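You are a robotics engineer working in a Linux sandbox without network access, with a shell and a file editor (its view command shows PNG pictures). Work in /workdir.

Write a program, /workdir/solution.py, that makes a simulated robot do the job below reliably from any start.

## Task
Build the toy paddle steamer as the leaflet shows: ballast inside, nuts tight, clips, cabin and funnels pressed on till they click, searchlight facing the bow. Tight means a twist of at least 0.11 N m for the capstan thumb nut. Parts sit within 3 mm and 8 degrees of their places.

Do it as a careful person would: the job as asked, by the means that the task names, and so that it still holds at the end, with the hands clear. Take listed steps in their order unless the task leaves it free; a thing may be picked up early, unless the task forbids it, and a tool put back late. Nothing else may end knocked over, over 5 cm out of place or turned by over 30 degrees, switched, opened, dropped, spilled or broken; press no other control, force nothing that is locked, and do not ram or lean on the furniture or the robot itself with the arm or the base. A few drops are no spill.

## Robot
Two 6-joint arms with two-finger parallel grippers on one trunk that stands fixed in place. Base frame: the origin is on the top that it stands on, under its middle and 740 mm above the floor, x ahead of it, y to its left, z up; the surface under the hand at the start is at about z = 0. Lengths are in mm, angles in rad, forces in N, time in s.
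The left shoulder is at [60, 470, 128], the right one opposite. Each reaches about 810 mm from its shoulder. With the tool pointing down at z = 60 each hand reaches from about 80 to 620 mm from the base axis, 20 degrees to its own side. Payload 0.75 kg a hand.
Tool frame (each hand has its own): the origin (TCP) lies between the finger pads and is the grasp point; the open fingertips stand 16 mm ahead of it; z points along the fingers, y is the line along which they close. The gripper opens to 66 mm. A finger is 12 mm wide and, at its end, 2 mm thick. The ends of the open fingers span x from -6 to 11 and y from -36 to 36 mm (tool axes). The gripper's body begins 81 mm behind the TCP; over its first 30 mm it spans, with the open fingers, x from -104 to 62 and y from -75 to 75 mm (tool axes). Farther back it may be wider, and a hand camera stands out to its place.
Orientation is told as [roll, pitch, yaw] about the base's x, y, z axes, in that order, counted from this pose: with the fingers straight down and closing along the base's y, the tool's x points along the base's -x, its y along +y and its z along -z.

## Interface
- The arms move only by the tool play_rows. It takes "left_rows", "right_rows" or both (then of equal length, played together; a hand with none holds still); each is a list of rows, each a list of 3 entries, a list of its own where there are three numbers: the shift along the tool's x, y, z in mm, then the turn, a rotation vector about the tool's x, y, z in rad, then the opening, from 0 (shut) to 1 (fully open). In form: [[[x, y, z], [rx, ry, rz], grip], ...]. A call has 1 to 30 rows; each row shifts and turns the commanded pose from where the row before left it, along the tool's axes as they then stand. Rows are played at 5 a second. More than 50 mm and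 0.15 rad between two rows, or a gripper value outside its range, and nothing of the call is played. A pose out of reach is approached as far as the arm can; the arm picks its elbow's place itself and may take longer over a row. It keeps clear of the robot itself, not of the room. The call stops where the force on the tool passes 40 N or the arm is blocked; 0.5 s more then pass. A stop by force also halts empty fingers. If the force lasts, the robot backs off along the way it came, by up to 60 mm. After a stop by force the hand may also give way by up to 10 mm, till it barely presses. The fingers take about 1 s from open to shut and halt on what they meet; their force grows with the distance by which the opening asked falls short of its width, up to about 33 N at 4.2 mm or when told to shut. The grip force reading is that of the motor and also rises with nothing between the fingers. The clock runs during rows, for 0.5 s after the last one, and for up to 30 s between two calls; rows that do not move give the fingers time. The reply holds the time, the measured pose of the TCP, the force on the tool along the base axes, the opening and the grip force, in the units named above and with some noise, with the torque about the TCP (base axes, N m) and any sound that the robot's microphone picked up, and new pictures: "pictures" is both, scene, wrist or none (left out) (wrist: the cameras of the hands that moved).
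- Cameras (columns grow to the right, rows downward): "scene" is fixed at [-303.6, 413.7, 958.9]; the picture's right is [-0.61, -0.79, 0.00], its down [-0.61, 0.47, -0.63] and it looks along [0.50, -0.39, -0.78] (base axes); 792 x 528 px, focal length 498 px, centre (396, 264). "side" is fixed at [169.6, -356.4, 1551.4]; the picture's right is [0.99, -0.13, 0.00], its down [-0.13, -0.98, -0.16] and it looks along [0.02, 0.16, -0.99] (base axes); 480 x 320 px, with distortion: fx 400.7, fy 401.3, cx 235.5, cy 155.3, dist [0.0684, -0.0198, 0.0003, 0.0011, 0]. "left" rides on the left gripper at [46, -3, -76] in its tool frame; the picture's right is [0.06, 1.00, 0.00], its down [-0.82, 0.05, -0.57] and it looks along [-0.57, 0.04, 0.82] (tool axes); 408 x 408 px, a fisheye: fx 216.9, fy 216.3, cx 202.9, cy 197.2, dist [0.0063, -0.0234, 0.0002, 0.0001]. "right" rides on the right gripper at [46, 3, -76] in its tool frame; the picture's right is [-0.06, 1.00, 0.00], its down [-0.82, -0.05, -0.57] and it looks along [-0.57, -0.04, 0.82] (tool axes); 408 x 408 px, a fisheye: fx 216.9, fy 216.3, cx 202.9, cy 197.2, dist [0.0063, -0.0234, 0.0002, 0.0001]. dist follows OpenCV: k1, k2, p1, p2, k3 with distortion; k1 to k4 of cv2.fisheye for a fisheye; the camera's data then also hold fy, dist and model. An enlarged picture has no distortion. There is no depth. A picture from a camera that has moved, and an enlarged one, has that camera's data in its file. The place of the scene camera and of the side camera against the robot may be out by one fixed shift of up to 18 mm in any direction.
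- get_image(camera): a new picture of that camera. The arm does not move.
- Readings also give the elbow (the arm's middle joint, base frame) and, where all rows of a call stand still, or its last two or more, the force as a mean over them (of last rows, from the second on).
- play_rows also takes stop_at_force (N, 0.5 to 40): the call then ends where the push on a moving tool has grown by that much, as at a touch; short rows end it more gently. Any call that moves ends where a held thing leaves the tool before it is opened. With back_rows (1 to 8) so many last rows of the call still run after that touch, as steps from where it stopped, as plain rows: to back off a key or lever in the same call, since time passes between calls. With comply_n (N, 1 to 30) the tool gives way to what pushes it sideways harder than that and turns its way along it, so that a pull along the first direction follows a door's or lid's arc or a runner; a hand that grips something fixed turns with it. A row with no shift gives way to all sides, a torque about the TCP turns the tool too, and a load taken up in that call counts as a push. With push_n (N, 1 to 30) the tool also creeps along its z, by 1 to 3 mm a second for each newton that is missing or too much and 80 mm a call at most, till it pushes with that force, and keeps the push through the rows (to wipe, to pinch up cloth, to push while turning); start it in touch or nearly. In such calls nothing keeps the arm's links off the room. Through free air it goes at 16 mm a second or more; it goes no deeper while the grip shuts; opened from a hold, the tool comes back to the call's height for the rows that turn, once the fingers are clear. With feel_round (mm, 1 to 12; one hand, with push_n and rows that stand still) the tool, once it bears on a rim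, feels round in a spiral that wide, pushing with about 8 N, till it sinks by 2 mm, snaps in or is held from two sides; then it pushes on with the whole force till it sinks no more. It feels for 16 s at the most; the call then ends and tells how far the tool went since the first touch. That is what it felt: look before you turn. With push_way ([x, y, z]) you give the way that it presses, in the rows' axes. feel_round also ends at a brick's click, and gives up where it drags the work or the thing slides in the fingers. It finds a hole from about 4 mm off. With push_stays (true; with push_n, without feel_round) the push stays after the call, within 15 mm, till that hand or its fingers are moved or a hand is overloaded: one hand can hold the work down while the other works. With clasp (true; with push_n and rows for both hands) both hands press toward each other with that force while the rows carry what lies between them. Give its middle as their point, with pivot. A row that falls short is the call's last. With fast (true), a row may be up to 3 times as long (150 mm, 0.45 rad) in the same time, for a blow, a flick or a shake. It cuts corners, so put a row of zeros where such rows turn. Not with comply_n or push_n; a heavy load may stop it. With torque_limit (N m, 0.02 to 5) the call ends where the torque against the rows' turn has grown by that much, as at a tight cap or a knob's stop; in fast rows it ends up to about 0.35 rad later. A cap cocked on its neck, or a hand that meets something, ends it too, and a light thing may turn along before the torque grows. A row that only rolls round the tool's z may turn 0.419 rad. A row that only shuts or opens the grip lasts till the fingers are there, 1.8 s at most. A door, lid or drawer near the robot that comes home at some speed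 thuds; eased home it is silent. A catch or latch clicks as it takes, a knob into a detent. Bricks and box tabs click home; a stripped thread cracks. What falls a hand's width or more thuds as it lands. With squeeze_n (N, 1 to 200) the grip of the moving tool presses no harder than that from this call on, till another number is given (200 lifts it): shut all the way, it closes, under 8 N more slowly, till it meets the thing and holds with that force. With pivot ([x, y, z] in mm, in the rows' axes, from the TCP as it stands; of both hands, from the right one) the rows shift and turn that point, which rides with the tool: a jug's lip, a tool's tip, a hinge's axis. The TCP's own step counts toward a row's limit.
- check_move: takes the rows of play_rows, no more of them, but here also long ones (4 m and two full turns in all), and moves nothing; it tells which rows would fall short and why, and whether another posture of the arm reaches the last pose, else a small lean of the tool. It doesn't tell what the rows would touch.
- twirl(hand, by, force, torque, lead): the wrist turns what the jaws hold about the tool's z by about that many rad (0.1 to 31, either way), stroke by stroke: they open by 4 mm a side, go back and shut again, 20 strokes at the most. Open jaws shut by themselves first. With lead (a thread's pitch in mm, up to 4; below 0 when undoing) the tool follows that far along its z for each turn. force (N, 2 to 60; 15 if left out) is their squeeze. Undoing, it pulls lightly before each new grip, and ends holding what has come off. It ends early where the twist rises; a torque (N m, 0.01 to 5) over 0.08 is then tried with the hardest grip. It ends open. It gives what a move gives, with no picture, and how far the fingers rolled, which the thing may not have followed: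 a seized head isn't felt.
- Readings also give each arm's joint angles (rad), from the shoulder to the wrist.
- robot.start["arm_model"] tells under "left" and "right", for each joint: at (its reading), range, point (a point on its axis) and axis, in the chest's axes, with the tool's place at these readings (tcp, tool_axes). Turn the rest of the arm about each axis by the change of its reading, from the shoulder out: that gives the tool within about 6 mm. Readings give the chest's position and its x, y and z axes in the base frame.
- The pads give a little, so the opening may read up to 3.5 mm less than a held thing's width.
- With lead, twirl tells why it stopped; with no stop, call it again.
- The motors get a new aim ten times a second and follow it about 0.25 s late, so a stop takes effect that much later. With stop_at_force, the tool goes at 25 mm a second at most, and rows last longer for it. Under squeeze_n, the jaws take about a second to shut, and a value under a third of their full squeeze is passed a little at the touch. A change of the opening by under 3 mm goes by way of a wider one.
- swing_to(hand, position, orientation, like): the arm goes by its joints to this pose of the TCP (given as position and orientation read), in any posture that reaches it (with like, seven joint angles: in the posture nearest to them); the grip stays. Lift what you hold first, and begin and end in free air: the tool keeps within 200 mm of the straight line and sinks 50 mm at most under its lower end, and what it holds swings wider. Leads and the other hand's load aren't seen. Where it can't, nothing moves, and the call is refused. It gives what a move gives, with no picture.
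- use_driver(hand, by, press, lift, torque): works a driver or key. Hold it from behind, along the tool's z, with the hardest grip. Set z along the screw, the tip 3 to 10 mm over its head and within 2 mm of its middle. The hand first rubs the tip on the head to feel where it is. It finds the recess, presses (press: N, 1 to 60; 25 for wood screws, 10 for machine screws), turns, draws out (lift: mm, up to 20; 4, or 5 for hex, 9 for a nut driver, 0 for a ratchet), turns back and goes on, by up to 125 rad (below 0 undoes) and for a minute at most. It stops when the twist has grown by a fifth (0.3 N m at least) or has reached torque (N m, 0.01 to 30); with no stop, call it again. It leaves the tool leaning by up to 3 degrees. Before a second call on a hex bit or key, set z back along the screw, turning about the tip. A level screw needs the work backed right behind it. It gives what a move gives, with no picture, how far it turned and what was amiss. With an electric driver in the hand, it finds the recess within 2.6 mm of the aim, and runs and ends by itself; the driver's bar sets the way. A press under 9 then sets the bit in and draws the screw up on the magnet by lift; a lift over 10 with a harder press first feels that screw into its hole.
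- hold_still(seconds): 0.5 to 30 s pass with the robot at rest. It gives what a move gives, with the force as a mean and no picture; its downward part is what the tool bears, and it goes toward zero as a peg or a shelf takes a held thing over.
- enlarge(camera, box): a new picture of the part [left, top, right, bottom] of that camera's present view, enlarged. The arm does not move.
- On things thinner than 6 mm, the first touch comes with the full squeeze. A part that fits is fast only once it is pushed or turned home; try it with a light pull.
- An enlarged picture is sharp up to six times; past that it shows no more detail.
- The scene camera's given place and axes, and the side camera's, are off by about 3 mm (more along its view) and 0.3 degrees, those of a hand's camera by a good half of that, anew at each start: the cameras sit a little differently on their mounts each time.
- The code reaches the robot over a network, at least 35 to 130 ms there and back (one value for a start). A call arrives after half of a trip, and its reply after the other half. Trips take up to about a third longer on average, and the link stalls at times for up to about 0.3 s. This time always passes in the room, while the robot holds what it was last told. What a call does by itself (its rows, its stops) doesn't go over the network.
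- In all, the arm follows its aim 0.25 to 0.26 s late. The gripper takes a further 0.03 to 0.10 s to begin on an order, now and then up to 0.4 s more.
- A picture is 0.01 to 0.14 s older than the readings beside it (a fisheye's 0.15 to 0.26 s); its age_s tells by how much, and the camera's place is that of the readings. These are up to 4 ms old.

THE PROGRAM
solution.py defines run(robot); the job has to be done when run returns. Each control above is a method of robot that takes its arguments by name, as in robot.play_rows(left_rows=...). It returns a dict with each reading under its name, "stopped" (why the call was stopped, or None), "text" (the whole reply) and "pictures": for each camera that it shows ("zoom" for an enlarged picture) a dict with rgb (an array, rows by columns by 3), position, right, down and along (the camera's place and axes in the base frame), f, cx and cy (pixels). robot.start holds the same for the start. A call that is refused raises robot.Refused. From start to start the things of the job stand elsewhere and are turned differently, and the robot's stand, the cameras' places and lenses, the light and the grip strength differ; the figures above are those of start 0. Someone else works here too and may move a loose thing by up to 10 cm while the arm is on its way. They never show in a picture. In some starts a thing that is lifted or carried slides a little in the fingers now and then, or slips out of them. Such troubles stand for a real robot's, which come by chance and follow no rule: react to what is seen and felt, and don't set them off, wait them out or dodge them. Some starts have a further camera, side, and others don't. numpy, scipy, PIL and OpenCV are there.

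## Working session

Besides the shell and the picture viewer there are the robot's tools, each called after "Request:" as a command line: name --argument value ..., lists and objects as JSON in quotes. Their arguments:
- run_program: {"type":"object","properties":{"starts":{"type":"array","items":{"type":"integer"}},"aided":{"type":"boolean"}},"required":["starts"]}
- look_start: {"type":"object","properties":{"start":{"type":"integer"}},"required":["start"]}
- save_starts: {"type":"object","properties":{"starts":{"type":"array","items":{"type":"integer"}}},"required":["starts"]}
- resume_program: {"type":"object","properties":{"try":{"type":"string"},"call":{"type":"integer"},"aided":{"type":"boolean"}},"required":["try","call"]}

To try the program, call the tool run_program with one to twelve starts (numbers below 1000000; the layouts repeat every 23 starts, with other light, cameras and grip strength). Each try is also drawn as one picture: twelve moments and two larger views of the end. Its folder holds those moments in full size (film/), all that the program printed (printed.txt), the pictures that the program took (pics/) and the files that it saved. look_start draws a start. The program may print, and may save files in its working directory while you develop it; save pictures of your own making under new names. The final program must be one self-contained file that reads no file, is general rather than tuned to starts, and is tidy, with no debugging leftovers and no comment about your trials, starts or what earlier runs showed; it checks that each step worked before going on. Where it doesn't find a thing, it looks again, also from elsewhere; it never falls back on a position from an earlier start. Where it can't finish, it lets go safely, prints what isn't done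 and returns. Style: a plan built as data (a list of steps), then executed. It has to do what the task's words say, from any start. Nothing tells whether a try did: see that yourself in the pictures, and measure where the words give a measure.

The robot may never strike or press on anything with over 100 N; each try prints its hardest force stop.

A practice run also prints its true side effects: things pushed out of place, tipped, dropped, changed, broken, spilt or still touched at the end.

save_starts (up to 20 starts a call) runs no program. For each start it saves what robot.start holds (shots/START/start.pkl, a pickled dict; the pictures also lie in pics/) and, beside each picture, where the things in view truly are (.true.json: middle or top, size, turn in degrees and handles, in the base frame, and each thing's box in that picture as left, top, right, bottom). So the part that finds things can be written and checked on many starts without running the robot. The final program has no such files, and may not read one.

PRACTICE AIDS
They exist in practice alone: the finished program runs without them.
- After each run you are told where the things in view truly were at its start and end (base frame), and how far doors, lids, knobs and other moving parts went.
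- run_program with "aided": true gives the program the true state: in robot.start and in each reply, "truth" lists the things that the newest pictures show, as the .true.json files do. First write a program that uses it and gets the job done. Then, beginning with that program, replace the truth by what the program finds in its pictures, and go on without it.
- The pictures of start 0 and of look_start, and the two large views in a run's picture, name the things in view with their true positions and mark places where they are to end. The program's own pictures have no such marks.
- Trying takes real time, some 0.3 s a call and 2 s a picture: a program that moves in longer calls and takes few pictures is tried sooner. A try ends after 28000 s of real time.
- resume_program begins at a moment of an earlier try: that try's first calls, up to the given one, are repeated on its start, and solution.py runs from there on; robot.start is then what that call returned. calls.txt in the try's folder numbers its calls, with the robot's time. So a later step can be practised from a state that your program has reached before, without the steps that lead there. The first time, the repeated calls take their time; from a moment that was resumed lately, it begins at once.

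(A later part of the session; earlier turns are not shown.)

```bash
cd /workdir && cat src/b_models.py src/g_survey.py dev/run11.py dev/logs.py
```

```text
# ---------------------------------------------------------------- the kit (mm; z up from the foot, x to the bow)

def boat_outline(stern, shoulder, bow, half):
    a = np.linspace(-PI / 2, PI / 2, 21)
    return np.r_[np.c_[shoulder + (bow - shoulder) * np.cos(a), half * np.sin(a)], [[stern, half], [stern, -half]]]


def peg(colour, radius, low, high, x=0.0, y=0.0, n=24):
    return lathe(colour, [(radius, low), (radius, high), (0, high)], x, y, n=n)


def tube(colour, outer, inner, low, high, x=0.0, y=0.0, n=24):
    return lathe(colour, [(outer, low), (outer, high), (inner, high), (inner, low), (outer, low)], x, y, n=n)


def hull_mesh():
    outlines = boat_outline(-95.2, 79.5, 170, 55.1), boat_outline(-95.2, 78, 162, 52), rounded(134, 74, 4, 15.1)
    top, keel, well = spoked(outlines, [15.0, 0.0])
    hull = Mesh(loft("blue", (top, 40), (well, 40)),
                *[decal("blue", rectangle(74.8, 15.6, -132.6, y), at(z=31.3)) for y in (-47, 47)],
                *[block("blue", 5.4, 13.6, 31.3, 42.6, -135.5 + x, y) for x in (-7.4, 7.4) for y in (-47, 47)],
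                *[peg("steel", 2.9, 40, 57.6, x, n=12) for x in (-68.2, 98.3)],
                vague=[*[block("blue", 74.8, 15.6, 0, 31.3, -132.6, y) for y in (-47, 47)],
                       loft("blue", (keel, 0), (top, 32), (top, 40)), loft("blue", (well, 40), (well, 7), (well * 0, 7))])
    walls = [(-95, -52, -55, 55), (-52, 82, 37, 55), (-52, 82, -55, -37), (82, 125, -55, 55), (125, 150, -47, 47), (150, 170, -34, 34)]
    hull.boxes = np.r_[hull.boxes[:-2], [[(x0, y0, 0), (x1, y1, 40)] for x0, x1, y0, y1 in walls], [[(-52, -37, 0), (82, 37, 7)]]]
    return hull


def deck_mesh():
    outline = boat_outline(-127, 42.5, 127, 52.2)
    return Mesh(loft("tan", (outline, 4), (outline * 0, 4)), block("tan", 100, 46.5, 4, 15, -28.8),
                *[peg("tan", 5.5, 4, 15.8, -109, y) for y in (-35, 35)], tube("tan", 10, 6.6, 4, 21, 107),
                *[decal("any", circle(3.4, 16, x), at(z=4)) for x in (-107.2, 59.2)],
                vague=[loft("tan", (outline * 0, 0), (outline, 0), (outline, 4))], rounding=0.4)


def windows(count, pitch, length, height, z, half_width, yaw):
    wall = at(yaw=yaw) @ pose((0, half_width, z), rot([-PI / 2, 0, 0]))
    return [decal("glass", rectangle(length, height, (k - (count - 1) / 2) * pitch), wall) for k in range(count)]


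def cabin_mesh():
    return Mesh(block("white", 107.7, 54.7, 0, 34), block("white", 29.5, 29.5, 34, 42, -28),
                *[peg("white", 5.5, 34, 46, 36, y) for y in (-17, 17)],
                *[w for yaw in (0, PI) for w in windows(6, 16.85, 11.2, 13.5, 20.5, 27.35, yaw)], rounding=1.2)


def wheel_mesh():
    axle = pose((0, 0, 29), rot([-PI / 2, 0, 0]))
    rims = [lathe("red", [(22, y), (29, y), (29, y + 3), (22, y + 3), (22, y)], place=axle, n=32) for y in (-23, 20)]
    return Mesh(*rims, *[lathe(colour, [(0, -y), (r, -y), (r, y), (0, y)], place=axle)
                         for colour, r, y in (("red", 7, 37), ("steel", 4, 54))],
                vague=[lathe("red", [(0, -22), (27, -22), (27, 22), (0, 22)], place=axle)])


def crown_mesh():
    star = np.tile([1, 0.918, 0.88, 0.918], 8)[:, None] * circle(1, 32)
    return Mesh(loft("yellow", (circle(10.3, 32), 0), (circle(10.3, 32), 8.2), (12.8 * star, 13), (10.5 * star, 13),
                     (circle(6.6, 32), 9), (circle(6.6, 32), 0), (circle(10.3, 32), 0)))


def searchlight_mesh():
    lamp = lathe(["yellow"] * 5 + ["lens"], [(0, -10.5), (4.6, -10.5), (8.6, -5.3), (8.6, 8.2), (9.6, 8.2), (9.6, 10.6), (0, 10.6)],
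                 place=pose((0, 0, 21), rot([0, PI / 2, 0])))
    return Mesh(lathe("yellow", [(0, 0), (10.5, 0), (10.5, 13.4), (0, 13.4)]), lamp)


def tray_mesh(*holders):
    levels = [(302, 272, 8, 0), (302, 272, 8, 9), (292, 262, 4, 9), (292, 262, 4, 4)]
    tray = Mesh(loft("grey", *[(rounded(*size), z) for *size, z in levels], (rounded(0, 0, 0), 4)), *holders, rounding=1.5)
    rims = [[(x - a, y - b, 0), (x + a, y + b, 10)]
            for x, y, a, b in ((148, 0, 3, 136), (-148, 0, 3, 136), (0, 133, 151, 3), (0, -133, 151, 3))]
    tray.boxes = np.r_[tray.boxes[1:], rims, [[(-150, -135, 0), (150, 135, 4)]]]
    return tray


def leaflet_mesh():
    lean = pose(axes=rot([0, -60 * DEG, 0]))
    sheet = Mesh(decal("white", rectangle(305, 426, 152.5), lean))
    steps = np.linspace(0, 305, 13)[:, None] * lean[[0, 2], 0]
    sheet.boxes = np.array([[(x, -215, 0), (250, 215, z)] for x, z in zip(steps[:-1, 0], steps[1:, 1])])
    return sheet


def finger_mesh(side):
    levels = [(-32, 26, 3, 34, -80), (-29, 30, 3, 26, -50), (-24, 28, 3, 25, -40), (-22, 21.5, 2, 23, -37),
              (-2, 10.3, -1, 2.5, 17), (4, 4, 0, 0, 17)]
    return Mesh(loft("black", *[(rectangle(x1 - x0, y1 - y0, (x0 + x1) / 2, side * (y0 + y1) / 2), z)
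                                for x0, x1, y0, y1, z in levels]))


def fingertip_mesh(side):
    """The outline of a fingertip as the hand's camera sees it."""
    corners = np.array([(14.68, 21.76, -20), (8.94, -0.18, 16.74), (-1.2, -0.27, 16.74), (-14.21, 3.35, -20)])
    corners = corners[::side] * [1, side, 1]
    hub = np.tile(corners.mean(axis=0), (4, 1))
    tip = Mesh(loft("black", (corners[:, :2], corners[:, 2]), (hub[:, :2], hub[:, 2])))
    tip.sharp &= tip.source < 3
    return tip


TORUS = np.arange(13) * PI / 6 - PI / 2
SQUARE = [rectangle(36, 36), rectangle(30, 30)]
MESHES = {
    "hull": hull_mesh(),
    "deck": deck_mesh(),
    "cabin": cabin_mesh(),
    "paddle wheel": wheel_mesh(),
    "crown": crown_mesh(),
    "searchlight": searchlight_mesh(),
    "ballast": Mesh(block(["steel", "any", "steel"], 80, 30, 0, 16), rounding=1.5),
    "clip": Mesh(block("yellow", 28, 16, 12.4, 16), *[block("yellow", 3.2, 16, 0, 12.4, x) for x in (-12.4, 12.4)],
                 rounding=0.6),
    "life ring": Mesh(lathe("orange or white", np.c_[10.2 + 3.8 * np.cos(TORUS), 3.8 + 3.8 * np.sin(TORUS)], n=32)),
    "nut": Mesh(lathe("black", [(0, 0), (8.7, 0), (8.7, 15), (12, 15), (12, 25), (6, 26.5), (0, 27)])),
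    "funnel": Mesh(lathe(["black", "black", "red", "black", "black", "black", "black"],
                         [(0, 0), (9, 0), (9, 46), (9, 56), (9, 66), (5.8, 66), (5.8, 75), (0, 75)])),
    "wheelhouse": Mesh(loft("white", (SQUARE[0], 0), (SQUARE[0], 28), (SQUARE[1], 28), (SQUARE[1], 0), (SQUARE[0], 0)),
                       *[w for k in range(4) for w in windows(2, 15.5, 11, 11, 17, 18, k * PI / 2)], rounding=0.8),
    "roof": Mesh(block("red", 29, 29, 0, 6), block("red", 44, 44, 6, 11), peg("red", 7, 11, 21), rounding=1.2),
    "mast": Mesh(lathe("brown", [(0, 0), (6, 0), (6, 50), (4, 50), (4, 82), (2.5, 82), (2.5, 104), (0, 104)])),
    "basket": Mesh(lathe("green", [(4.5, 0), (13, 0), (13, 14), (11.2, 14), (11.2, 3.3), (4.5, 3.3), (4.5, 0)], n=32)),
    "pennant": Mesh(tube("red", 6, 3, 0, 17.6), prism("red", np.array([[-5.8, 2.4], [-5.8, 16.5], [-29, 9.7]]), -0.6, 0.6,
                                                       place=pose(axes=rot([PI / 2, 0, 0])))),
    "hull tray": tray_mesh(*[block("grey", 40, 3, 4, 9, -62, y) for y in (60, 101)],
                           *[peg("grey", 2.5, 4, 12, -60, y, n=12) for y in (-18, -88)]),
    "fittings tray": tray_mesh(*[peg("grey", r, 4, z, x, y, n=16) for x, y, r, z in (
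        (-35, 96, 8.5, 16), (-35, 32, 8.5, 16), (-35, -32, 7, 14), (-35, -96, 4, 14), (-105, -96, 2.5, 18),
        (-105, 96, 9, 11), (-105, 32, 9, 11), (35, -96, 10, 17))]),
    "leaflet": leaflet_mesh(),
}
POLE = Mesh(peg("black", 54, 0, 100, n=12), block("black", 170, 180, 630, 770, -115),
            lathe("black", [(28, 0), (28, 660), (0, 660)], place=pose((0, 0, 50), rot([0, -15 * DEG, 0])), n=12))
LINKS = [Mesh(peg("black", 115, -128, -100, n=12), peg("black", 85, -100, 50, n=12)), Mesh(block("black", 125, 125, -30, 330, -25)),
         Mesh(block("black", 95, 115, -30, 340)), Mesh(block("black", 190, 165, -230, -72, -18), block("black", 70, 140, -72, 20))]
FINGERS = finger_mesh(1), finger_mesh(-1)
FINGERTIPS = fingertip_mesh(1), fingertip_mesh(-1)
FINGER_LENGTH = 16.7


class Kind:
    """How a kind of thing is told and gripped.

    order is that of its symmetry about z (0 if round). The jaws close over its width, along its y turned by
    each of the yaws; they touch it at the height and at x, that deep behind the fingertips.
    """

    def __init__(self, paint, order, width=0.0, height=0.0, deep=5.0, yaws=(0, 180), x=0.0, count=1, perch=0.0):
        self.paint, self.order, self.count, self.perch = paint, order, count, perch
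        self.width, self.height, self.deep, self.yaws, self.x = width, height, deep, np.array(yaws) * DEG, x


ANY, SQUARELY = range(0, 360, 15), (0, 90, 180, 270)
KINDS = {
    "hull": Kind("blue", 1),
    "leaflet": Kind("white", 1),
    "hull tray": Kind("grey", 1),
    "fittings tray": Kind("grey", 1),
    "deck": Kind("tan", 1, 46.5, 10.5, 4.5, x=-10),
    "cabin": Kind("white", 1, 54.7, 24, 8),
    "paddle wheel": Kind("red", 2, 46, 52, 8),
    "funnel": Kind("red", 0, 18, 50, 8, ANY, count=2),
    "wheelhouse": Kind("white", 4, 36, 21, 6, SQUARELY),
    "roof": Kind("red", 4, 44, 9, 4.5, SQUARELY),
    "ballast": Kind("steel", 2, 30, 11, 6),
    "mast": Kind("brown", 0, 12, 42, 7, ANY),
    "searchlight": Kind("yellow", 1, 21, 10, 5, SQUARELY),
    "clip": Kind("yellow", 2, 28, 11, 5, (90, 270), count=2),
    "crown": Kind("yellow", 8, 25, 11, 6, range(0, 360, 45), count=2),
    "nut": Kind("black", 0, 24, 20, 7, ANY, count=2),
    "basket": Kind("green", 0, 26, 9, 5, ANY),
    "life ring": Kind("orange", 0, 28, 3.8, 3.8, ANY, count=2, perch=7.0),
    "pennant": Kind("red", 1, 12, 12, 5),
}
PARTS = [name for name, kind in KINDS.items() if kind.width]


# ---------------------------------------------------------------- survey and calibration

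class Calibration:
    """The arms' joint offsets and the hull's pose that best explain what the hands' cameras saw of the hull."""

    def __init__(self, arms, hull):
        self.arms, self.hull, self.guess = arms, hull, hull.T
        self.sightings, self.unknowns = [], np.zeros(6 * len(arms) + 3)
        self.mounts = {arm: firmness(1.5, 1.5, 0.15, 0.15) for arm in arms}

    def fit_mount(self, arm, view):
        """Where the camera sits on the hand, from the open fingertips in its picture."""
        tips = [(mesh, inv(arm.mount) @ at(y=side * FULL_OPENING / 2)) for mesh, side in zip(FINGERTIPS, (1, -1))]
        view = copy.copy(view)
        view.T = arm.mount
        fit = Fit([view], tips, arm.mount, self.mounts[arm], reach=(4, 3, 2, 1, 0.7))
        if fit.support > 0.8:
            arm.mount = arm.mount @ inv(fit.T) @ arm.mount
            self.mounts[arm] = self.mounts[arm] + fit.information * 0.2

    def add(self, arm, view):
        """Take in a picture of the hull, if the hull shows clearly in it."""
        self.fit_mount(arm, view)
        view.T = arm.camera(view.told + arm.offsets)
        view.balance()
        rated = []
        for spread in (0, 4, 8):
            for x, y in circle(spread * DEG, 1 + 2 * spread):
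                start = view.T @ pose(axes=rot([x, y, 0])) @ inv(view.T) @ self.hull.T
                fit = Fit([view], alone(self.hull.mesh), start, firmness(40, 20, 6, 10), screens=view.fingers,
                          reach=(14, 10, 7, 5, 3, 2, 1.5), count=250)
                paint, share = paint_match(view, self.hull.mesh, fit.T, view.fingers)
                rated.append((min(fit.support, paint + 0.2) * (share > 0.3 and fit.seen >= 100), fit))
            score, fit = max(rated, key=lambda item: item[0])
            if score > 0.8:
                break
        log("sighting", score=score, support=fit.support, paint=paint_match(view, self.hull.mesh, fit.T, view.fingers), spread=spread)  # dev
        if score < 0.7:
            return False
        lever = np.linalg.inv(np.eye(6) + np.pad(np.cross(np.eye(3), view.T[:3, 3] - fit.T[:3, 3]), ((0, 3), (3, 0))))
        spread = 3 * lever @ np.linalg.inv(fit.information + firmness(40, 20, 6, 10)) @ lever.T
        spread += np.linalg.inv(firmness(0.5, 0.5, 0.15, 0.15))
        self.sightings.append((arm, view.told, inv(fit.T) @ view.T, np.linalg.inv(np.linalg.cholesky(spread))))
        self.solve()
        if np.any(np.abs(arm.offsets) > 4 * OFFSET_SPREAD):
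            self.sightings.pop()
            self.solve()
            return False
        return True

    def misses(self, unknowns):
        hull = nudged(self.guess, np.r_[unknowns[-3:-1], 0, 0, 0, unknowns[-1]])
        offsets = dict(zip(self.arms, unknowns[:-3].reshape(-1, 6)))
        misses = [weigh @ gap(hull @ camera, arm.camera(told + offsets[arm])) for arm, told, camera, weigh in self.sightings]
        misses = [miss / (1 + np.mean(miss ** 2) / 9) ** 0.25 for miss in misses]
        return np.concatenate(misses + [unknowns / np.r_[np.tile(OFFSET_SPREAD, len(self.arms)), 12, 12, 0.5 * DEG]])

    def solve(self):
        self.unknowns = least_squares(self.misses, self.unknowns, x_scale="jac").x
        self.hull.T = nudged(self.guess, np.r_[self.unknowns[-3:-1], 0, 0, 0, self.unknowns[-1]])
        for arm, offsets in zip(self.arms, self.unknowns[:-3].reshape(-1, 6)):
            arm.offsets = offsets
@guarded
def run(robot):
    pickle.dump(dict(robot.start),open('start.pkl','wb'));job=Builder(Counted(robot))
    job.survey()
    say([(t.name,t.T[:2,3].round().tolist(),round(t.score,2)) for t in job.bench.things],job.bench.wanted())
    for k,step in enumerate(PLAN):
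        save_state(job,k);job.do(step)
    save_state(job,k+1)
import pickle,time,traceback,os,sys
np.set_printoptions(precision=2,suppress=True,linewidth=200)
STATE=dict(calls=0,t=0.0)
def say(*a):
    with open('log.txt','a') as f: print(*a,file=f)
class Counted:
    def __init__(s,robot): s._r=robot
    def __getattr__(s,k):
        v=getattr(s._r,k)
        if not callable(v) or k=='Refused': return v
        def call(**kw):
            STATE['calls']+=1;r=v(**kw);STATE['t']=r.get('time_s',STATE['t'])
            if r.get('stopped'): say('   STOPPED',k,r['stopped'][:150],[(x,r[x]) for x in r if x.endswith(('position','_force','angles')) and x[:5] in('left_','right') and 'grasp' not in x and (x[:4] in str(list(kw)) or x[:4] in str(kw.get('hand')))])
            extra=[l for l in r.get('text','').splitlines() if k in('play_rows',) and not l.startswith(('left_','right_','time_s','chest','left joints allow','right joints allow','stops so far','stopped in'))]
            if extra: say('   TEXT',' / '.join(extra)[:300])
            return r
        return call
def log(tag,**kw):
    line=' '.join(f'{k}={(np.array(v).round(2).tolist() if isinstance(v,(np.ndarray,list,float,tuple)) else v)}'.replace(', ',',') for k,v in kw.items() if k not in('view','things','T','tool','held'))
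    if 'things' in kw: kw['things']=[(t.name,t.T,t.score) for t in kw['things']]
    if 'view' in kw:
        v=kw['view'];kw['view']={k:x for k,x in v.__dict__.items() if k not in('rgb','cache','fingers','robot')}
        kw['view']['fingerT']=[T for _,T in getattr(v,'fingers',[])]
        kw['view']['jpg']=cv2.imencode('.jpg',v.rgb[...,::-1],[cv2.IMWRITE_JPEG_QUALITY,96,cv2.IMWRITE_JPEG_SAMPLING_FACTOR,cv2.IMWRITE_JPEG_SAMPLING_FACTOR_444])[1]
    STATE['n']=STATE.get('n',-1)+1
    say(f"#{STATE['n']} t{STATE['t']:.0f} c{STATE['calls']} {tag} {line}")
    with open('log.pkl','ab') as f: pickle.dump((tag,kw),f)
def save_state(job,k):
    d=dict(arms=[{x:v for x,v in a.__dict__.items() if x in('mount','told_mount','offsets','opening','wood','aim','edges','heading','told','width','force')} for a in job.arms],
      things=[(t.name,t.T,t.score,t.place,[l for l,x in job.fitted.items() if x is t]) for t in job.bench.things],bare=job.bench.bare,clutter=job.bench.clutter,walls=job.bench.walls,shift=job.scene_shift,calls=STATE['calls'],step=k)
    pickle.dump(d,open(f'state{k}.pkl','wb'));say(f'== step {k} {PLAN[k].label if k<len(PLAN) else ""} call {STATE["calls"]} t {STATE["t"]:.0f} cpu {time.process_time():.0f}')
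def load_state(robot,folder,k):
    import types
    d=pickle.load(open(f'{folder}/state{k}.pkl','rb'));job=Builder(types.SimpleNamespace(start=pickle.load(open(f'{folder}/start.pkl','rb'))));job.robot=robot
    for a,x in zip(job.arms,d['arms']): a.__dict__.update(x);a.robot=robot
    for n,T,s,p,l in d['things']:
        t=Thing(n,T,s);t.place=p;job.bench.things.append(t)
        for x in l: job.fitted[x]=t
    job.bench.bare,job.bench.clutter,job.scene_shift=d['bare'],d['clutter'],d['shift'];job.hull=job.fitted['hull'];job.bench.walls=d.get('walls',job.bench.walls);STATE['calls']=d['calls']
    return job
def guarded(f):
    def run(robot):
        try: f(robot)
        except Exception as e:
            say(traceback.format_exc());print('FAILED',repr(e)[:150],traceback.extract_tb(e.__traceback__)[-1][1:3])
        print(f'cpu {time.process_time():.0f} mem',__import__('resource').getrusage(0).ru_maxrss//1024)
    return run
def trace(a):
    with open('trace.pkl','ab') as f: pickle.dump(dict(c=STATE['calls'],t=STATE['t'],side=a.side,told=a.told,aim=getattr(a,'aim',None),edges=np.array(getattr(a,'edges',0)),force=a.force,torque=a.reply.get(a.side+'_wrist_torque'),width=a.width,tool=a.tool,grasp=a.reply.get(a.side+'_grasp_force')),f)
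```

```bash
cd /workdir && cat src/c_vision.py
```

```text
# ---------------------------------------------------------------- pictures and model fitting

TABLE = np.stack(np.meshgrid(np.arange(0.0, 730, 5), np.arange(-700.0, 701, 5), [0.0], indexing="ij"), axis=-1)[:, :, 0]
PAINTS = {   # ranges of View.colours, counted from the table's wood
    "wood": [(-0.5, 0.3), (-0.04, 0.07), (-0.12, 0.06)],
    "tan": [(-0.3, 0.45), (-0.09, 0.05), (-0.22, 0.06)],
    "grey": [(-0.6, 0.15), (-0.19, -0.09), (0.17, 0.33)],
    "white": [(-0.45, 1.0), (-0.18, -0.05), (0.12, 0.32)],
    "steel": [(-0.9, 0.7), (-0.19, 0.0), (0.06, 0.32)],
    "lens": [(-0.5, 1.0), (-0.2, 0.0), (-0.15, 0.32)],
    "glass": [(-0.5, 0.6), (-0.5, -0.18), (0.25, 0.6)],
    "black": [(-4.0, -0.42), (-0.22, 0.03), (-0.02, 0.4)],
    "any": [(-4.0, 0.3), (-0.5, 0.2), (-0.4, 0.7)],
    "blue": [(-2.0, 0.4), (-1.0, -0.2), (0.36, 1.2)],
    "red": [(-2.0, 0.2), (0.28, 2.0), (-0.15, 0.4)],
    "orange": [(-0.8, 0.4), (0.18, 0.7), (-1.2, -0.14)],
    "brown": [(-1.3, -0.3), (0.07, 0.4), (-0.4, 0.06)],
    "yellow": [(-1.2, 0.4), (-0.1, 0.16), (-2.5, -0.3)],
    "green": [(-2.0, 0.1), (-1.5, -0.25), (-0.6, 0.05)],
}


class View:
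    """A picture, its lens, and the camera's pose T."""

    def __init__(self, picture, wood=None):
        self.rgb, self.wood = np.asarray(picture["rgb"])[..., :3], wood
        axes = np.array([picture["right"], picture["down"], picture["along"]], float).T
        self.T = pose(picture["position"], Rotation.from_matrix(axes).as_matrix())
        self.focal = np.array([picture["f"], picture.get("fy", picture["f"])])
        self.centre = np.array([picture["cx"], picture["cy"]]) - 0.5
        self.model = picture.get("model")
        self.dist = picture.get("dist")
        self.size = np.array(self.rgb.shape[1::-1])
        self.cache = {}

    def lens(self, X):
        """Pixels of points given in the camera's frame."""
        if self.model == "fisheye":
            r = np.hypot(X[..., 0], X[..., 1]) + 1e-9
            angle = np.minimum(np.arctan2(r, X[..., 2]), 1.5)
            bent = angle * (1 + sum(k * angle ** (2 * i + 2) for i, k in enumerate(self.dist)))
            flat = X[..., :2] * (bent / r)[..., None]
        else:
            flat = X[..., :2] / np.maximum(X[..., 2:], 1e-3)
            if self.model:
                r2 = np.minimum(np.sum(flat ** 2, axis=-1, keepdims=True), 1.0)
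                flat = flat * (1 + self.dist[0] * r2 + self.dist[1] * r2 ** 2)
        return flat * self.focal + self.centre

    def project(self, points):
        return self.lens(apply(inv(self.T), points))

    def rays(self, pixels):
        pixels = np.asarray(pixels, float)
        flat = (pixels - self.centre) / self.focal
        for _ in range(6):
            if self.model == "fisheye":
                angle = norm(flat)[..., None]
                X = np.concatenate([unit(flat) * np.sin(angle), np.cos(angle)], axis=-1)
            else:
                X = np.concatenate([flat, np.ones_like(flat[..., :1])], axis=-1)
            flat = flat + (pixels - self.lens(X)) / self.focal
        return unit(X) @ self.T[:3, :3].T

    def on_level(self, pixels, z):
        rays = self.rays(pixels)
        return self.T[:3, 3] + rays * ((z - self.T[2, 3]) / np.minimum(rays[..., 2:], -1e-3))

    def shows(self, pixels, margin=3):
        inside = np.all((pixels >= margin) & (pixels <= self.size - 1 - margin), axis=-1)
        return inside & (norm((pixels - self.centre) / self.focal) < 1.0) if self.model == "fisheye" else inside

    def scale(self, point):
        """Pixels per mm at a point."""
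        X = apply(inv(self.T), point)
        return self.focal[0] / max(norm(X) if self.model == "fisheye" else X[2], 1.0)

    def box(self, points, margin):
        """The part of this picture to enlarge so as to see some points, with a margin in mm."""
        pixels = self.project(points)
        low, high = pixels.min(axis=0), pixels.max(axis=0)
        share = np.max((high - low + 2 * margin * self.scale(np.mean(points, axis=0))) / self.size)
        half = np.clip(share, 1 / 6, 1) * self.size / 2
        middle = np.clip((low + high) / 2, half, self.size - half)
        return [int(round(v)) for v in np.r_[middle - half, middle + half]]

    def crop(self, point, radius):
        """The part of this view within a radius (mm) of a point."""
        middle, half = self.project(point), 1.15 * radius * self.scale(point) + 4
        low = np.clip(middle - half, 0, self.size - 16).astype(int)
        high = np.clip(middle + half, low + 16, self.size).astype(int)
        part = copy.copy(self)
        part.rgb, part.centre, part.size, part.cache = self.rgb[low[1]:high[1], low[0]:high[0]], self.centre - low, high - low, {}
        return part

    def shrunk(self, factor):
        if factor < 1.2:
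            return self
        small = copy.copy(self)
        small.size, small.cache = np.maximum(np.round(self.size / factor).astype(int), 8), {}
        small.rgb = cv2.resize(self.rgb, tuple(small.size.tolist()), interpolation=cv2.INTER_AREA)
        ratio = small.size / self.size
        small.focal, small.centre = self.focal * ratio, (self.centre + 0.5) * ratio - 0.5
        return small

    def mixed(self, name, floor, mixture):
        if name not in self.cache:
            logs = np.log(cv2.GaussianBlur(self.rgb.astype(np.float32), (0, 0), 0.7) + floor)
            self.cache[name] = logs @ np.array(mixture, np.float32)
        return self.cache[name]

    @property
    def tones(self):
        """Log brightness and two colour contrasts for edges; colour weighs more, since shadows have none."""
        return self.mixed("tones", 25, [[0.33, 1.2, -0.6], [0.34, -1.2, -0.6], [0.33, 0, 1.2]])

    @property
    def colours(self):
        """Log brightness, log red over green, log blue over green."""
        return self.mixed("colours", 4, [[0.33, 1, 0], [0.34, -1, -1], [0.33, 0, 1]])

    def paint(self, name):
        """How well each pixel fits a paint, or either of two, from 0 to 1."""
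        if " or " in name:
            return np.maximum(*map(self.paint, name.split(" or ")))
        if name not in self.cache:
            low, high = np.float32(np.transpose(PAINTS[name]) + self.wood)
            off = np.maximum(np.maximum(low - self.colours, self.colours - high), 0)
            self.cache[name] = np.exp(-(off ** 2) @ np.float32([50, 500, 250]))
        return self.cache[name]

    def balance(self):
        """Take the table's wood, the warmest of what is bright there, as the colour reference of this camera."""
        small = self.shrunk(self.size[0] / 400)
        points = TABLE.reshape(-1, 3)[::7]
        pixels = small.project(points[norm(points - self.T[:3, 3]) < 2 * self.T[2, 3]])
        colours = sample(small.colours, pixels[small.shows(pixels)])
        colours = colours[colours[:, 0] > np.percentile(colours[:, 0], 90) - 0.55]
        warmth = colours[:, 1] - colours[:, 2]
        self.wood = np.median(colours[warmth > np.percentile(warmth, 92) - 0.12], axis=0)
        return self.wood


def sample(image, pixels):
    count = pixels.size // 2
    rows = np.resize(pixels.astype(np.float32), (count // 256 + 1, 256, 2))
    values = cv2.remap(image, rows[..., 0], rows[..., 1], cv2.INTER_LINEAR, borderMode=cv2.BORDER_REPLICATE)
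    return values.reshape((-1,) + image.shape[2:])[:count].reshape(pixels.shape[:-1] + image.shape[2:])


class Outline:
    """Points on the edges of posed bodies that a view can see, with their pixels and normals."""

    def __init__(self, view, bodies, screens=(), count=350):
        eye = view.T[:3, 3]
        start, run, piece, dent, rounding = [], [], [], [], []
        for mesh, T in bodies:
            sight = apply(inv(T), eye) - mesh.start
            left, right = np.sum(sight * mesh.left, axis=1) > 0, np.sum(sight * mesh.right, axis=1) > 0
            drawn = np.flatnonzero((left != right) | (mesh.sharp & left))
            start.append(apply(T, mesh.start[drawn]))
            run.append(mesh.run[drawn] @ T[:3, :3].T)
            piece.append(drawn)
            core = mesh.core[drawn]
            flank = unit(np.cross(sight[drawn], mesh.run[drawn]))
            flank *= -np.sign(np.sum(flank * core, axis=1))[:, None]
            dent.append((core + np.where((left != right)[drawn, None], flank, -unit(core))) @ T[:3, :3].T)
            rounding.append(np.full((len(drawn), 1), mesh.rounding))
        start, run, piece, dent, rounding = (np.concatenate(v) for v in (start, run, piece, dent, rounding))
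        a, b = view.project(start), view.project(start + run)
        length = norm(b - a) * (view.shows(a, -20) & view.shows(b, -20))
        total = np.r_[0, np.cumsum(length)]
        self.spacing = max(total[-1] / count, 2.0)
        marks = np.arange(self.spacing / 2, total[-1], self.spacing)
        i = np.searchsorted(total, marks) - 1
        part = (marks - total[i]) / length[i]
        points = start[i] + run[i] * part[:, None]
        rounded = points + dent[i] * rounding[i]
        pixels = view.project(rounded)
        seen = view.shows(pixels)
        for mesh, T in list(screens) + list(bodies):
            back = inv(T)
            seen[seen] = ~mesh.hides(apply(back, eye), apply(back, points[seen]))
        self.points, self.pixels = rounded[seen], pixels[seen]
        self.piece, self.part, self.dent = piece[i][seen], part[seen], dent[i][seen]
        self.along = unit(b - a)[i][seen]
        self.normals = self.along[:, ::-1] * [1, -1]

    def sides(self):
        """Which of eight ways each point faces, away from the middle."""
        outward = self.normals * np.sign(np.sum(self.normals * (self.pixels - self.pixels.mean(axis=0)), axis=1))[:, None]
        return np.round(np.arctan2(outward[:, 1], outward[:, 0]) * 4 / PI).astype(int) % 8

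    def contrasts(self, view, reach):
        """Offsets along each normal, and strengths, of the picture's strongest edges there."""
        steps = np.arange(-reach - 2, reach + 3)
        line = self.pixels[:, None] + self.normals[:, None] * steps[None, :, None]
        tones = sum(sample(view.tones, line + self.along[:, None] * k) for k in (-1.5, 0, 1.5)) / 3
        slope = norm(tones[:, 2:] - tones[:, :-2])
        before, here, after = slope[:, :-2], slope[:, 1:-1], slope[:, 2:]
        peak = here * ((here >= before) & (here > after))
        offset = steps[2:-2] + 0.5 * (before - after) / np.minimum(before - 2 * here + after, -1e-6)
        best = np.argsort(-peak, axis=1)[:, :4]
        return np.take_along_axis(offset, best, 1), np.take_along_axis(peak, best, 1)


def edge_weight(strength):
    return strength ** 2 / (strength ** 2 + 0.07 ** 2)


def pull(offsets, strengths, moved, blur):
    """Softly match each outline point to its edges: where it is drawn to, and how firmly."""
    like = edge_weight(strengths) * np.sqrt(strengths / (strengths.max(axis=1, keepdims=True) + 1e-9))
    like = like * np.exp(-0.5 * np.minimum(((offsets - moved[:, None]) / blur) ** 2, 60))
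    total = like.sum(axis=1)
    return np.sum(like * offsets, axis=1) / (total + 1e-12), total / (total + 0.25)


def motion_rows(view, outline, origin):
    """How far each outline point moves along its normal per step of its body about the origin."""
    grad = np.stack([np.sum((view.project(outline.points + 0.01 * e) - outline.pixels) * outline.normals, axis=1)
                     for e in np.eye(3)], axis=1) / 0.01
    return np.c_[grad, np.cross(outline.points - origin, grad)]


def firmness(xy, z, tilt, yaw):
    """Information matrix for these standard deviations (mm and degrees)."""
    return np.diag(1 / np.array([xy, xy, z, tilt * DEG, tilt * DEG, yaw * DEG]) ** 2)


def firmness_in(frame, origin, spreads):
    """Information about a body's origin, from standard deviations (mm and degrees) in another frame."""
    A = np.kron(np.eye(2), frame[:3, :3].T)
    A[:3, 3:] = frame[:3, :3].T @ np.cross(np.eye(3), frame[:3, 3] - origin).T
    A /= (np.array(spreads) * [1, 1, 1, DEG, DEG, DEG])[:, None]
    return A.T @ A


class Fit:
    """A body's pose T from the edges in some views, with its information.

    support is the share of the outline that the pictures bear out; all_round weighs each of its sides alike.
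    """

    def __init__(self, views, bodies, T, belief, prior=None, screens=(), reach=(3.0, 1.5, 0.8), count=350):
        prior = T if prior is None else prior
        self.support, self.all_round, self.seen, self.information = 0.0, 0.0, 0, np.zeros((6, 6))
        for width in reach:
            parts, sides = [], []
            for view in views:
                outline = Outline(view, [(mesh, T @ local) for mesh, local in bodies], screens, count)
                if len(outline.points) >= 8:
                    scale = view.scale(outline.points[np.argmin(norm(outline.points - view.T[:3, 3]))])
                    pixels = int(np.clip(np.ceil(width * scale), 3, 30))
                    parts.append((motion_rows(view, outline, T[:3, 3]), *outline.contrasts(view, pixels), pixels,
                                  np.hypot(0.35, 0.15 * scale), min(outline.spacing / 12, 1.0)))
                    sides.append(outline.sides())
            if not parts:
                break
            step, away = np.zeros(6), gap(T, prior)
            for share in (0.5, 0.4, 0.3, 0.25, 0.2, 0.2):
                H, g, matches = np.zeros((6, 6)), np.zeros(6), []
                for J, offsets, strengths, pixels, noise, worth in parts:
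                    aim, weight = pull(offsets, strengths, J @ step, max(share * pixels, 2 * noise))
                    matches.append(weight)
                    weight = weight * worth / noise ** 2
                    H += J.T @ (J * weight[:, None])
                    g += J.T @ (weight * aim)
                step = np.linalg.solve(H + belief, g + belief @ away)
            T = nudged(T, step)
            matches = np.concatenate(matches)
            self.support, self.seen, self.information = float(matches.mean() / 0.8), len(matches), H
            sides = np.concatenate(sides)
            shares = [matches[sides == side] for side in range(8)]
            self.all_round = float(np.mean([share.mean() for share in shares if len(share) > 0.02 * len(sides)]) / 0.8)
        self.T = T


def alone(mesh):
    return [(mesh, np.eye(4))]


def edge_maps(view):
    """Edge strength in eight directions."""
    if "edges" not in view.cache:
        gx, gy = (cv2.Sobel(view.tones, cv2.CV_32F, *order) / 4 for order in ((1, 0), (0, 1)))
        xx, xy, yy = (np.sum(a * b, axis=2) for a, b in ((gx, gx), (gx, gy), (gy, gy)))
        view.cache["edges"] = maps = []
        for c, s in np.float32(circle(1, 16)[:8]):
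            facing = np.maximum(c * c * xx + 2 * c * s * xy + s * s * yy, 0)
            maps.append(cv2.GaussianBlur(edge_weight(np.sqrt(facing)) * (facing / (xx + yy + 1e-9)) ** 3, (0, 0), 0.7))
    return view.cache["edges"]


def facing_spots(view, mesh, T, count):
    """Points on a body's faces that are turned to the camera, with their paints."""
    sight = unit(apply(inv(T), view.T[:3, 3]) - mesh.spots)
    chosen = np.flatnonzero(np.sum(sight * mesh.spot_normals, axis=1) > np.linspace(0, 7, len(sight)) % 1)[:count]
    return apply(T, mesh.spots[chosen]), mesh.spot_paint[chosen]


def in_sight(view, points, screens):
    seen = view.shows(view.project(points), 1)
    for mesh, T in screens:
        back = inv(T)
        seen[seen] = ~mesh.hides(apply(back, view.T[:3, 3]), apply(back, points[seen]))
    return seen


def paint_match(view, mesh, T, screens=()):
    """How well the picture shows the body's paints, and which share of the body is in sight."""
    points, paints = facing_spots(view, mesh, T, 80)
    seen = in_sight(view, points, screens)
    if not seen.any():
        return 0.0, 0.0
    pixels, paints = view.project(points[seen]), paints[seen]
    total = sum(sample(view.paint(name), pixels[paints == name]).sum() for name in set(paints))
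    return float(total / len(pixels)), float(seen.mean())


def spill(view, mesh, T, paint):
    """How much of the picture just outside the body has this paint too."""
    pixels = view.project(apply(T, mesh.points))
    ways = circle(1, 32)
    halo = pixels[np.argmax(pixels @ ways.T, axis=0)] + ways * 3 * view.scale(T[:3, 3])
    return float(sample(view.paint(paint), (halo + np.roll(halo, 1, axis=0)) / 2).mean())


def slide(view, mesh, poses, radius, peaks=1, rivals=1):
    """Slide poses level by up to radius (mm). For each peak of edge and paint match, the best (score, pose)."""
    middle, grain = apply(poses[0], mesh.middle), max(mesh.radius / 25, 0.8)
    view = view.crop(middle, radius + mesh.radius).shrunk(grain * view.scale(middle))
    r = int(min(radius * view.scale(middle), 100)) + 1
    maps = dict(enumerate(edge_maps(view)), **{name: view.paint(name) for name in set(mesh.spot_paint)})
    maps = {key: np.pad(image, 2 * r) for key, image in maps.items()}

    def mean_shifted(keys, pixels):
        inside = view.shows(pixels, -r)
        cells = np.round(pixels[inside]).astype(int) + r
        return sum((maps[key][v:v + 2 * r + 1, u:u + 2 * r + 1] for key, (u, v) in zip(keys[inside], cells)),
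                   np.zeros((2 * r + 1, 2 * r + 1), np.float32)) / max(len(cells), 0.6 * len(pixels), 8)

    wide = copy.copy(view)
    wide.centre, wide.size = view.centre + r, view.size + 2 * r
    scores = []
    for T in poses:
        outline = Outline(wide, [(mesh, T)], count=120)
        bins = np.round(np.arctan2(outline.normals[:, 1], outline.normals[:, 0]) * 8 / PI).astype(int) % 8
        points, paints = facing_spots(view, mesh, T, 40)
        scores.append(mean_shifted(bins, outline.pixels - r) * (0.2 + 0.8 * mean_shifted(paints, view.project(points))))
    scores, found = np.array(scores), []
    near = int(min(0.5 * mesh.radius, 30) * view.scale(middle)) + 1
    for _ in range(peaks):
        v, u = np.unravel_index(np.argmax(scores.max(axis=0)), scores.shape[1:])
        low = np.maximum([v - near, u - near], 0)
        patch, rank = scores[:, low[0]:v + near + 1, low[1]:u + near + 1], []
        best = patch.max(axis=(1, 2))
        tops = np.flatnonzero((best >= np.roll(best, 1)) & (best >= np.roll(best, -1)))
        for k in tops[np.argsort(-best[tops])][:rivals]:
            moved = (low + np.unravel_index(np.argmax(patch[k]), patch[k].shape))[::-1] - r
            centre = apply(poses[k], mesh.middle)
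            shift = view.on_level(view.project(centre) + moved, centre[2]) - centre
            rank.append((float(best[k]), pose(poses[k][:3, 3] + shift, poses[k][:3, :3])))
        found.append(rank)
        patch[:] = 0
    return found
```

```bash
cd /workdir && cat src/a_geometry.py | sed -n 1,215p; cat dev/run22.py; cat dev/st.py; cat dev/sl.sh
```

```text
"""Builds the toy paddle steamer with two arms, steered by model-based vision."""
import collections
import copy
import itertools

import cv2
import numpy as np
from scipy.optimize import least_squares
from scipy.spatial.transform import Rotation

PI = np.pi
DEG = PI / 180
UP = np.array([0.0, 0.0, 1.0])
DOWNWARD = np.diag([-1.0, 1.0, -1.0])


# ---------------------------------------------------------------- poses (4 x 4, mm)

def pose(position=(0, 0, 0), axes=None):
    T = np.eye(4)
    T[:3, 3] = position
    if axes is not None:
        T[:3, :3] = axes
    return T


def rot(vector):
    return Rotation.from_rotvec(vector).as_matrix()


def rotvec(axes):
    return Rotation.from_matrix(axes[:3, :3]).as_rotvec()


def at(x=0.0, y=0.0, z=0.0, yaw=0.0):
    return pose((x, y, z), rot([0, 0, yaw]))


def inv(T):
    return pose(-T[:3, :3].T @ T[:3, 3], T[:3, :3].T)


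def apply(T, points):
    return np.asarray(points, float) @ T[:3, :3].T + T[:3, 3]


def yaw_of(T):
    return np.arctan2(T[1, 0] - T[0, 1], T[0, 0] + T[1, 1])


def tilt_of(T):
    return np.arccos(np.clip(T[2, 2], -1, 1))


def wrap(angle, period=2 * PI):
    return (angle + period / 2) % period - period / 2


def norm(v):
    return np.linalg.norm(v, axis=-1)


def unit(v):
    return v / (norm(v)[..., None] + 1e-12)


def nudged(T, step):
    """T shifted and turned about its own origin, along the outer frame's axes."""
    return pose(T[:3, 3] + step[:3], rot(step[3:]) @ T[:3, :3])


def gap(A, B):
    """The step that takes pose A to pose B."""
    return np.r_[B[:3, 3] - A[:3, 3], rotvec(B[:3, :3] @ A[:3, :3].T)]


def lifted(T, height):
    return pose(T[:3, 3] + height * UP, T[:3, :3])


# ---------------------------------------------------------------- meshes

def circle(radius, n=24, x=0.0, y=0.0):
    a = np.arange(n) * 2 * PI / n
    return np.c_[x + radius * np.cos(a), y + radius * np.sin(a)]


def rectangle(length, width, x=0.0, y=0.0):
    return np.array([[1, 1], [-1, 1], [-1, -1], [1, -1]]) * [length / 2, width / 2] + [x, y]


def rounded(length, width, radius, x=0.0):
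    arc = np.arange(4) * PI / 6
    corners = rectangle(length - 2 * radius, width - 2 * radius, x)
    return np.concatenate([c + radius * np.c_[np.cos(arc + k * PI / 2), np.sin(arc + k * PI / 2)]
                           for k, c in enumerate(corners)])


def spoked(outlines, centre):
    """Convex outlines, each given corners on the same rays from a centre."""
    spokes = np.concatenate(outlines) - centre
    angles = np.unique(np.arctan2(spokes[:, 1], spokes[:, 0]).round(6))
    rays = np.c_[np.cos(angles), np.sin(angles)]
    result = []
    for outline in outlines:
        normals = (np.roll(outline, -1, axis=0) - outline)[:, ::-1] * [1, -1]
        reach = np.sum(normals * (outline - centre), axis=1) / np.maximum(rays @ normals.T, 1e-9)
        result.append(centre + rays * reach.min(axis=1, keepdims=True))
    return result


def loft(colour, *levels, place=None):
    """A surface through closed outlines (points, z): from below outwards, up, then inwards."""
    loops = np.array([np.c_[outline, np.full(len(outline), z)] for outline, z in levels])
    colours = [colour] * (len(loops) - 1) if isinstance(colour, str) else list(colour)
    return (loops if place is None else apply(place, loops)), colours


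def lathe(colour, profile, x=0.0, y=0.0, place=None, n=24):
    return loft(colour, *[(circle(r, n, x, y), z) for r, z in profile], place=place)


def prism(colour, outline, low, high, place=None):
    hub = np.tile(np.mean(outline, axis=0), (len(outline), 1))
    return loft(colour, (hub, low), (outline, low), (outline, high), (hub, high), place=place)


def block(colour, length, width, low, high, x=0.0, y=0.0, place=None):
    return prism(colour, rectangle(length, width, x, y), low, high, place)


def decal(colour, outline, place):
    return loft(colour, (outline, 0.02), (np.tile(np.mean(outline, axis=0), (len(outline), 1)), 0.02), place=place)


class Mesh:
    """Triangles (to hide and to paint), boxes (to keep clear of) and edge pieces (to match against pictures).

    The edges of the vague lofts are not matched; rounding is the radius of the others' edges.
    """

    def __init__(self, *lofts, vague=(), rounding=0.0):
        self.lofts, self.vague, self.rounding = lofts, vague, rounding
        triangles, paint, edges = [], [], []
        self.boxes = np.array([(loops.min(axis=(0, 1)), loops.max(axis=(0, 1))) for loops, _ in (*lofts, *vague)])
        self.boxes = self.boxes[np.ptp(self.boxes, axis=1).min(axis=1) > 0.1]
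        for number, (loops, colours) in enumerate((*lofts, *vague)):
            a, d = loops[:-1], loops[1:]
            b, c = np.roll(a, -1, axis=1), np.roll(d, -1, axis=1)
            normal = unit(np.cross(c - a, d - b))
            for corners in ((a, b, c), (a, c, d)):
                triangles.append(np.stack(corners, axis=2).reshape(-1, 3, 3))
                paint += [colour for colour in colours for _ in range(a.shape[1])]
            if number >= len(lofts):
                continue
            for k, ring in enumerate(loops):
                low, high = max(k - 1, 0), min(k, len(colours) - 1)
                marked = low == high or colours[low] != colours[high]
                edges.append((ring, np.roll(ring, -1, axis=0), normal[low], normal[high], marked))
            for k in range(len(colours)):
                edges.append((a[k], d[k], normal[k], np.roll(normal[k], 1, axis=0), False))
        triangles = np.concatenate(triangles)
        normals = np.cross(triangles[:, 1] - triangles[:, 0], triangles[:, 2] - triangles[:, 0])
        solid = norm(normals) > 1e-6
        self.triangles, self.normals, self.paint = triangles[solid], unit(normals[solid]), np.array(paint)[solid]
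        start, end, left, right = (np.concatenate([e[i] for e in edges]) for i in range(4))
        marked = np.concatenate([np.full(len(e[0]), e[4]) for e in edges])
        bend = np.sum(left * right, axis=1)
        faced = (norm(end - start) > 1e-6) & (norm(left) > 0.5) & (norm(right) > 0.5)
        keep = np.flatnonzero(faced & (marked | (bend < 0.99995)))
        pieces = np.ceil(norm(end - start)[keep] / 4).astype(int)
        self.source = index = np.repeat(keep, pieces)
        self.share = 1 / np.repeat(pieces, pieces)
        self.begin = np.concatenate([np.arange(n) / n for n in pieces])
        self.ends = start, end
        self.run = (end - start)[index] * self.share[:, None]
        self.start = start[index] + (end - start)[index] * self.begin[:, None]
        self.left, self.right, self.sharp = left[index], right[index], (marked | (bend < 0.72))[index]
        convex = (np.sum(np.cross(left, right) * (end - start), axis=1) < 0) & (bend < 0.72) & (bend > -0.5)
        self.core = (-(left + right) / np.maximum(1 + bend, 0.5)[:, None] * convex[:, None])[index]
        self.points = np.unique(self.triangles.reshape(-1, 3).round(3), axis=0)
        self.middle = (self.points.min(axis=0) + self.points.max(axis=0)) / 2
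        self.radius = norm(self.points - self.middle).max()
        area, chance = norm(normals[solid]), np.random.default_rng(0)
        face = chance.choice(len(area), 500, p=area / area.sum())
        self.spots = np.sum(self.triangles[face] * chance.dirichlet([1, 1, 1], 500)[..., None], axis=1)
        self.spot_normals, self.spot_paint = self.normals[face], self.paint[face]

    def hides(self, eye, points):
        """Which of the points (own frame) lie behind this body, seen from the eye."""
        rays = points - eye
        reach = norm(rays)
        rays = rays / reach[:, None]
        along = rays @ (self.middle - eye)
        near = np.flatnonzero((along ** 2 + self.radius ** 2 > np.sum((self.middle - eye) ** 2))
                              & (along - self.radius < reach))
        hidden = np.zeros(len(points), bool)
        if len(near):
            depth = np.sum((self.triangles[:, 0] - eye) * self.normals, axis=1)
            front = depth < 0
            corners = self.triangles[front] - eye
            rays = rays[near]
            inside = np.ones((len(near), len(corners)), bool)
            for i in range(3):
                inside &= rays @ np.cross(corners[:, i], corners[:, i - 1]).T >= 0
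            ray, face = np.nonzero(inside)
            slope = np.sum(rays[ray] * self.normals[front][face], axis=1)
            hidden[near[ray[depth[front][face] / np.minimum(slope, -1e-9) < reach[near][ray] - 0.6]]] = True
        return hidden


def joined(bodies):
    """One mesh of several posed ones."""
    return Mesh(*[(apply(T, loops), colours) for mesh, T in bodies for loops, colours in mesh.lofts],
                vague=[(apply(T, loops), colours) for mesh, T in bodies for loops, colours in mesh.vague])
def feel(arm,radius,n):
    way=(-UP@arm.chain.forward(arm.aim)[:3,:3]).tolist()
    arm.read(arm.robot.play_rows(**{arm.side+'_rows':[[[0,0,0],[0,0,0],arm.opening]]*3},push_n=n,feel_round=radius,push_way=way));arm.forget_aim()
def spiral(arm,point,radius):
    s=np.linspace(0,1,57);a=2*PI*5*s**.8
    aims=[arm.aim+arm.wrist_turn(point,[radius*k*np.cos(b),radius*k*np.sin(b),.012*k*np.sin(1.7*b)]) for k,b in zip(s**.7,a)]
    arm.heading=np.zeros(6);arm.send(aims+[arm.aim],rest=2)
@guarded
def run(robot):
    pickle.dump(dict(robot.start),open('start.pkl','wb'));job=Builder(Counted(robot));rng=np.random.default_rng(int(abs(robot.start['left_position'][0]*10)))
    job.survey();step=PLAN[4];save_state(job,4)
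    while True:
        relay=job.take(step)
        if relay is None: break
        job.set_down(relay)
    arm=job.holder
    def miss(mouth):
        m=gap(mouth,arm.tool@job.in_hand);return np.r_[m[:3]@mouth[:3,:3],m[3:]@mouth[:3,:3]/DEG]
    def hole(tag,mouth):
        T=arm.tool@job.in_hand
        log(tag,view=arm.look(apply(T,np.array([[59.2,0,4.]])),6),name='deck',T=T,miss=miss(mouth),force=arm.force)
    for trial in range(9):
        mouth,turn=job.approach(step);mouth=job.see_mouth(step,mouth,turn,1.5)
        arm.settle(lifted(levelled(mouth),5)@inv(job.in_hand),within=1.8)
        mouth=levelled(job.see_mouth(step,mouth,turn,.8));d=rng.normal(0,.7,2)
        job.trim(mouth@at(*d));hole('hover',mouth)
        point=mouth[:3,3];hover=-job.sunk(mouth);m=(trial+int(abs(robot.start['left_position'][1])))%3
        arm.dip(point+hover*UP,hover+3,hover+2);hole('touch',mouth)
        if job.sunk(mouth)>0.5: arm.dip(point,5,0);log('more',miss=miss(mouth))
        if job.sunk(mouth)<6:
            if m==0: feel(arm,3,8)
            if m==1: spiral(arm,point,3)
            if m==2:
                for k,(x,y) in enumerate([(0,0),*circle(.9,5),*circle(1.7,7)]):
                    arm.dip(point,-job.sunk(mouth)-3,rest=2);job.trim(mouth@at(x,y));hover=-job.sunk(mouth)
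                    arm.dip(point+hover*UP,hover+3,hover+2);log('tap',k=k,miss=miss(mouth))
                    if job.sunk(mouth)>0.5:
                        arm.dip(point,5,0);log('more',miss=miss(mouth))
                        if job.sunk(mouth)>6: break
                        arm.wiggle(point,.02);log('wig',miss=miss(mouth))
                        if job.sunk(mouth)>6: break
            hole('method%d'%m,mouth)
            if m==1 and job.sunk(mouth)>0: arm.dip(point,5,0);log('more',miss=miss(mouth))
        arm.ease();arm.rise(job.sunk(mouth)+20)
    job.fit(step);job.check_seat(arm,step)
    for k in (7,8,9,10,12,13,15,16,17,18,19):
        save_state(job,k);job.do(PLAN[k])
    save_state(job,20)
# st.py RUN [starts] [step=k] : per-step summary of a run's logs
import sys,re,glob
run=sys.argv[1];only=[a[5:] for a in sys.argv if a.startswith('step=')];starts=[a for a in sys.argv[2:] if a.isdigit()]
files=[f'/workdir/runs/{run}_start{s}/log.txt' for s in starts] or sorted(glob.glob(f'/workdir/runs/{run}_start*/log.txt'))
rows={}
def num(l,k): return eval(re.search(k+r'=(\[.*?\]|\S+)',l).group(1))
for f in files:
    s=f.split('start')[1].split('/')[0];step=None
    for l in open(f):
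        if l.startswith('=='): step=' '.join(l.split()[2:-6]);rows.setdefault(step,{})[s]=[];continue
        if step is None: continue
        o=rows[step][s];w=l.split()
        if l.startswith('   STOPPED'): o.append('STOP:'+l.split('): ')[-1][:22])
        if not l.startswith('#'): continue
        if w[3]=='plan': o.append(re.search(r'side=(.)',l).group(1).upper()+f"{num(l,'cost'):.0f}/{num(l,'lean'):.0f}"+('' if 'relay=None' in l else '>'))
        if w[3]=='trim': m=num(l,'miss');o.append(f"|t{num(l,'tries')}:{(m[0]**2+m[1]**2)**.5:.1f}")
        if w[3]=='dip': m=num(l,'miss');o.append(f"({m[0]:.1f},{m[1]:.1f},{m[2]:.0f})")
        if w[3]=='press': o.append(f"p{num(l,'left'):.1f}"+'*'*('snap' in l))
        if w[3]=='seat': t=num(l,'turn');o.append(f"S[{num(l,'support'):.2f} {num(l,'across'):.1f} {num(l,'along'):.1f} {sum(x*x for x in t)**.5:.0f}]")
        if w[3]=='trouble': o.append('!'+l.split('what=')[1].strip()[:45])
        if w[3]=='tight': o.append('T'+str(num(l,'twists')[-5:]))
for step,r in rows.items():
    if only and step.split()[0] not in only[0].split(','): continue
    print(step)
    for s,o in r.items(): print(f'  {s:>3}',' '.join(o)[:330])
#!/bin/bash
# sl.sh run start [from-pattern]
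grep -v "calibrate\|^  File\|^     \|^    [a-z~^]\|Traceback\|^$" /workdir/runs/$1_start$2/log.txt | sed -e 's/name=//; s/\.0\([], ]\)/\1/g; s/-0\([],]\)/0\1/g; s/ hname=.*//; s/ text=$//' | cut -c1-${W:-200}
```

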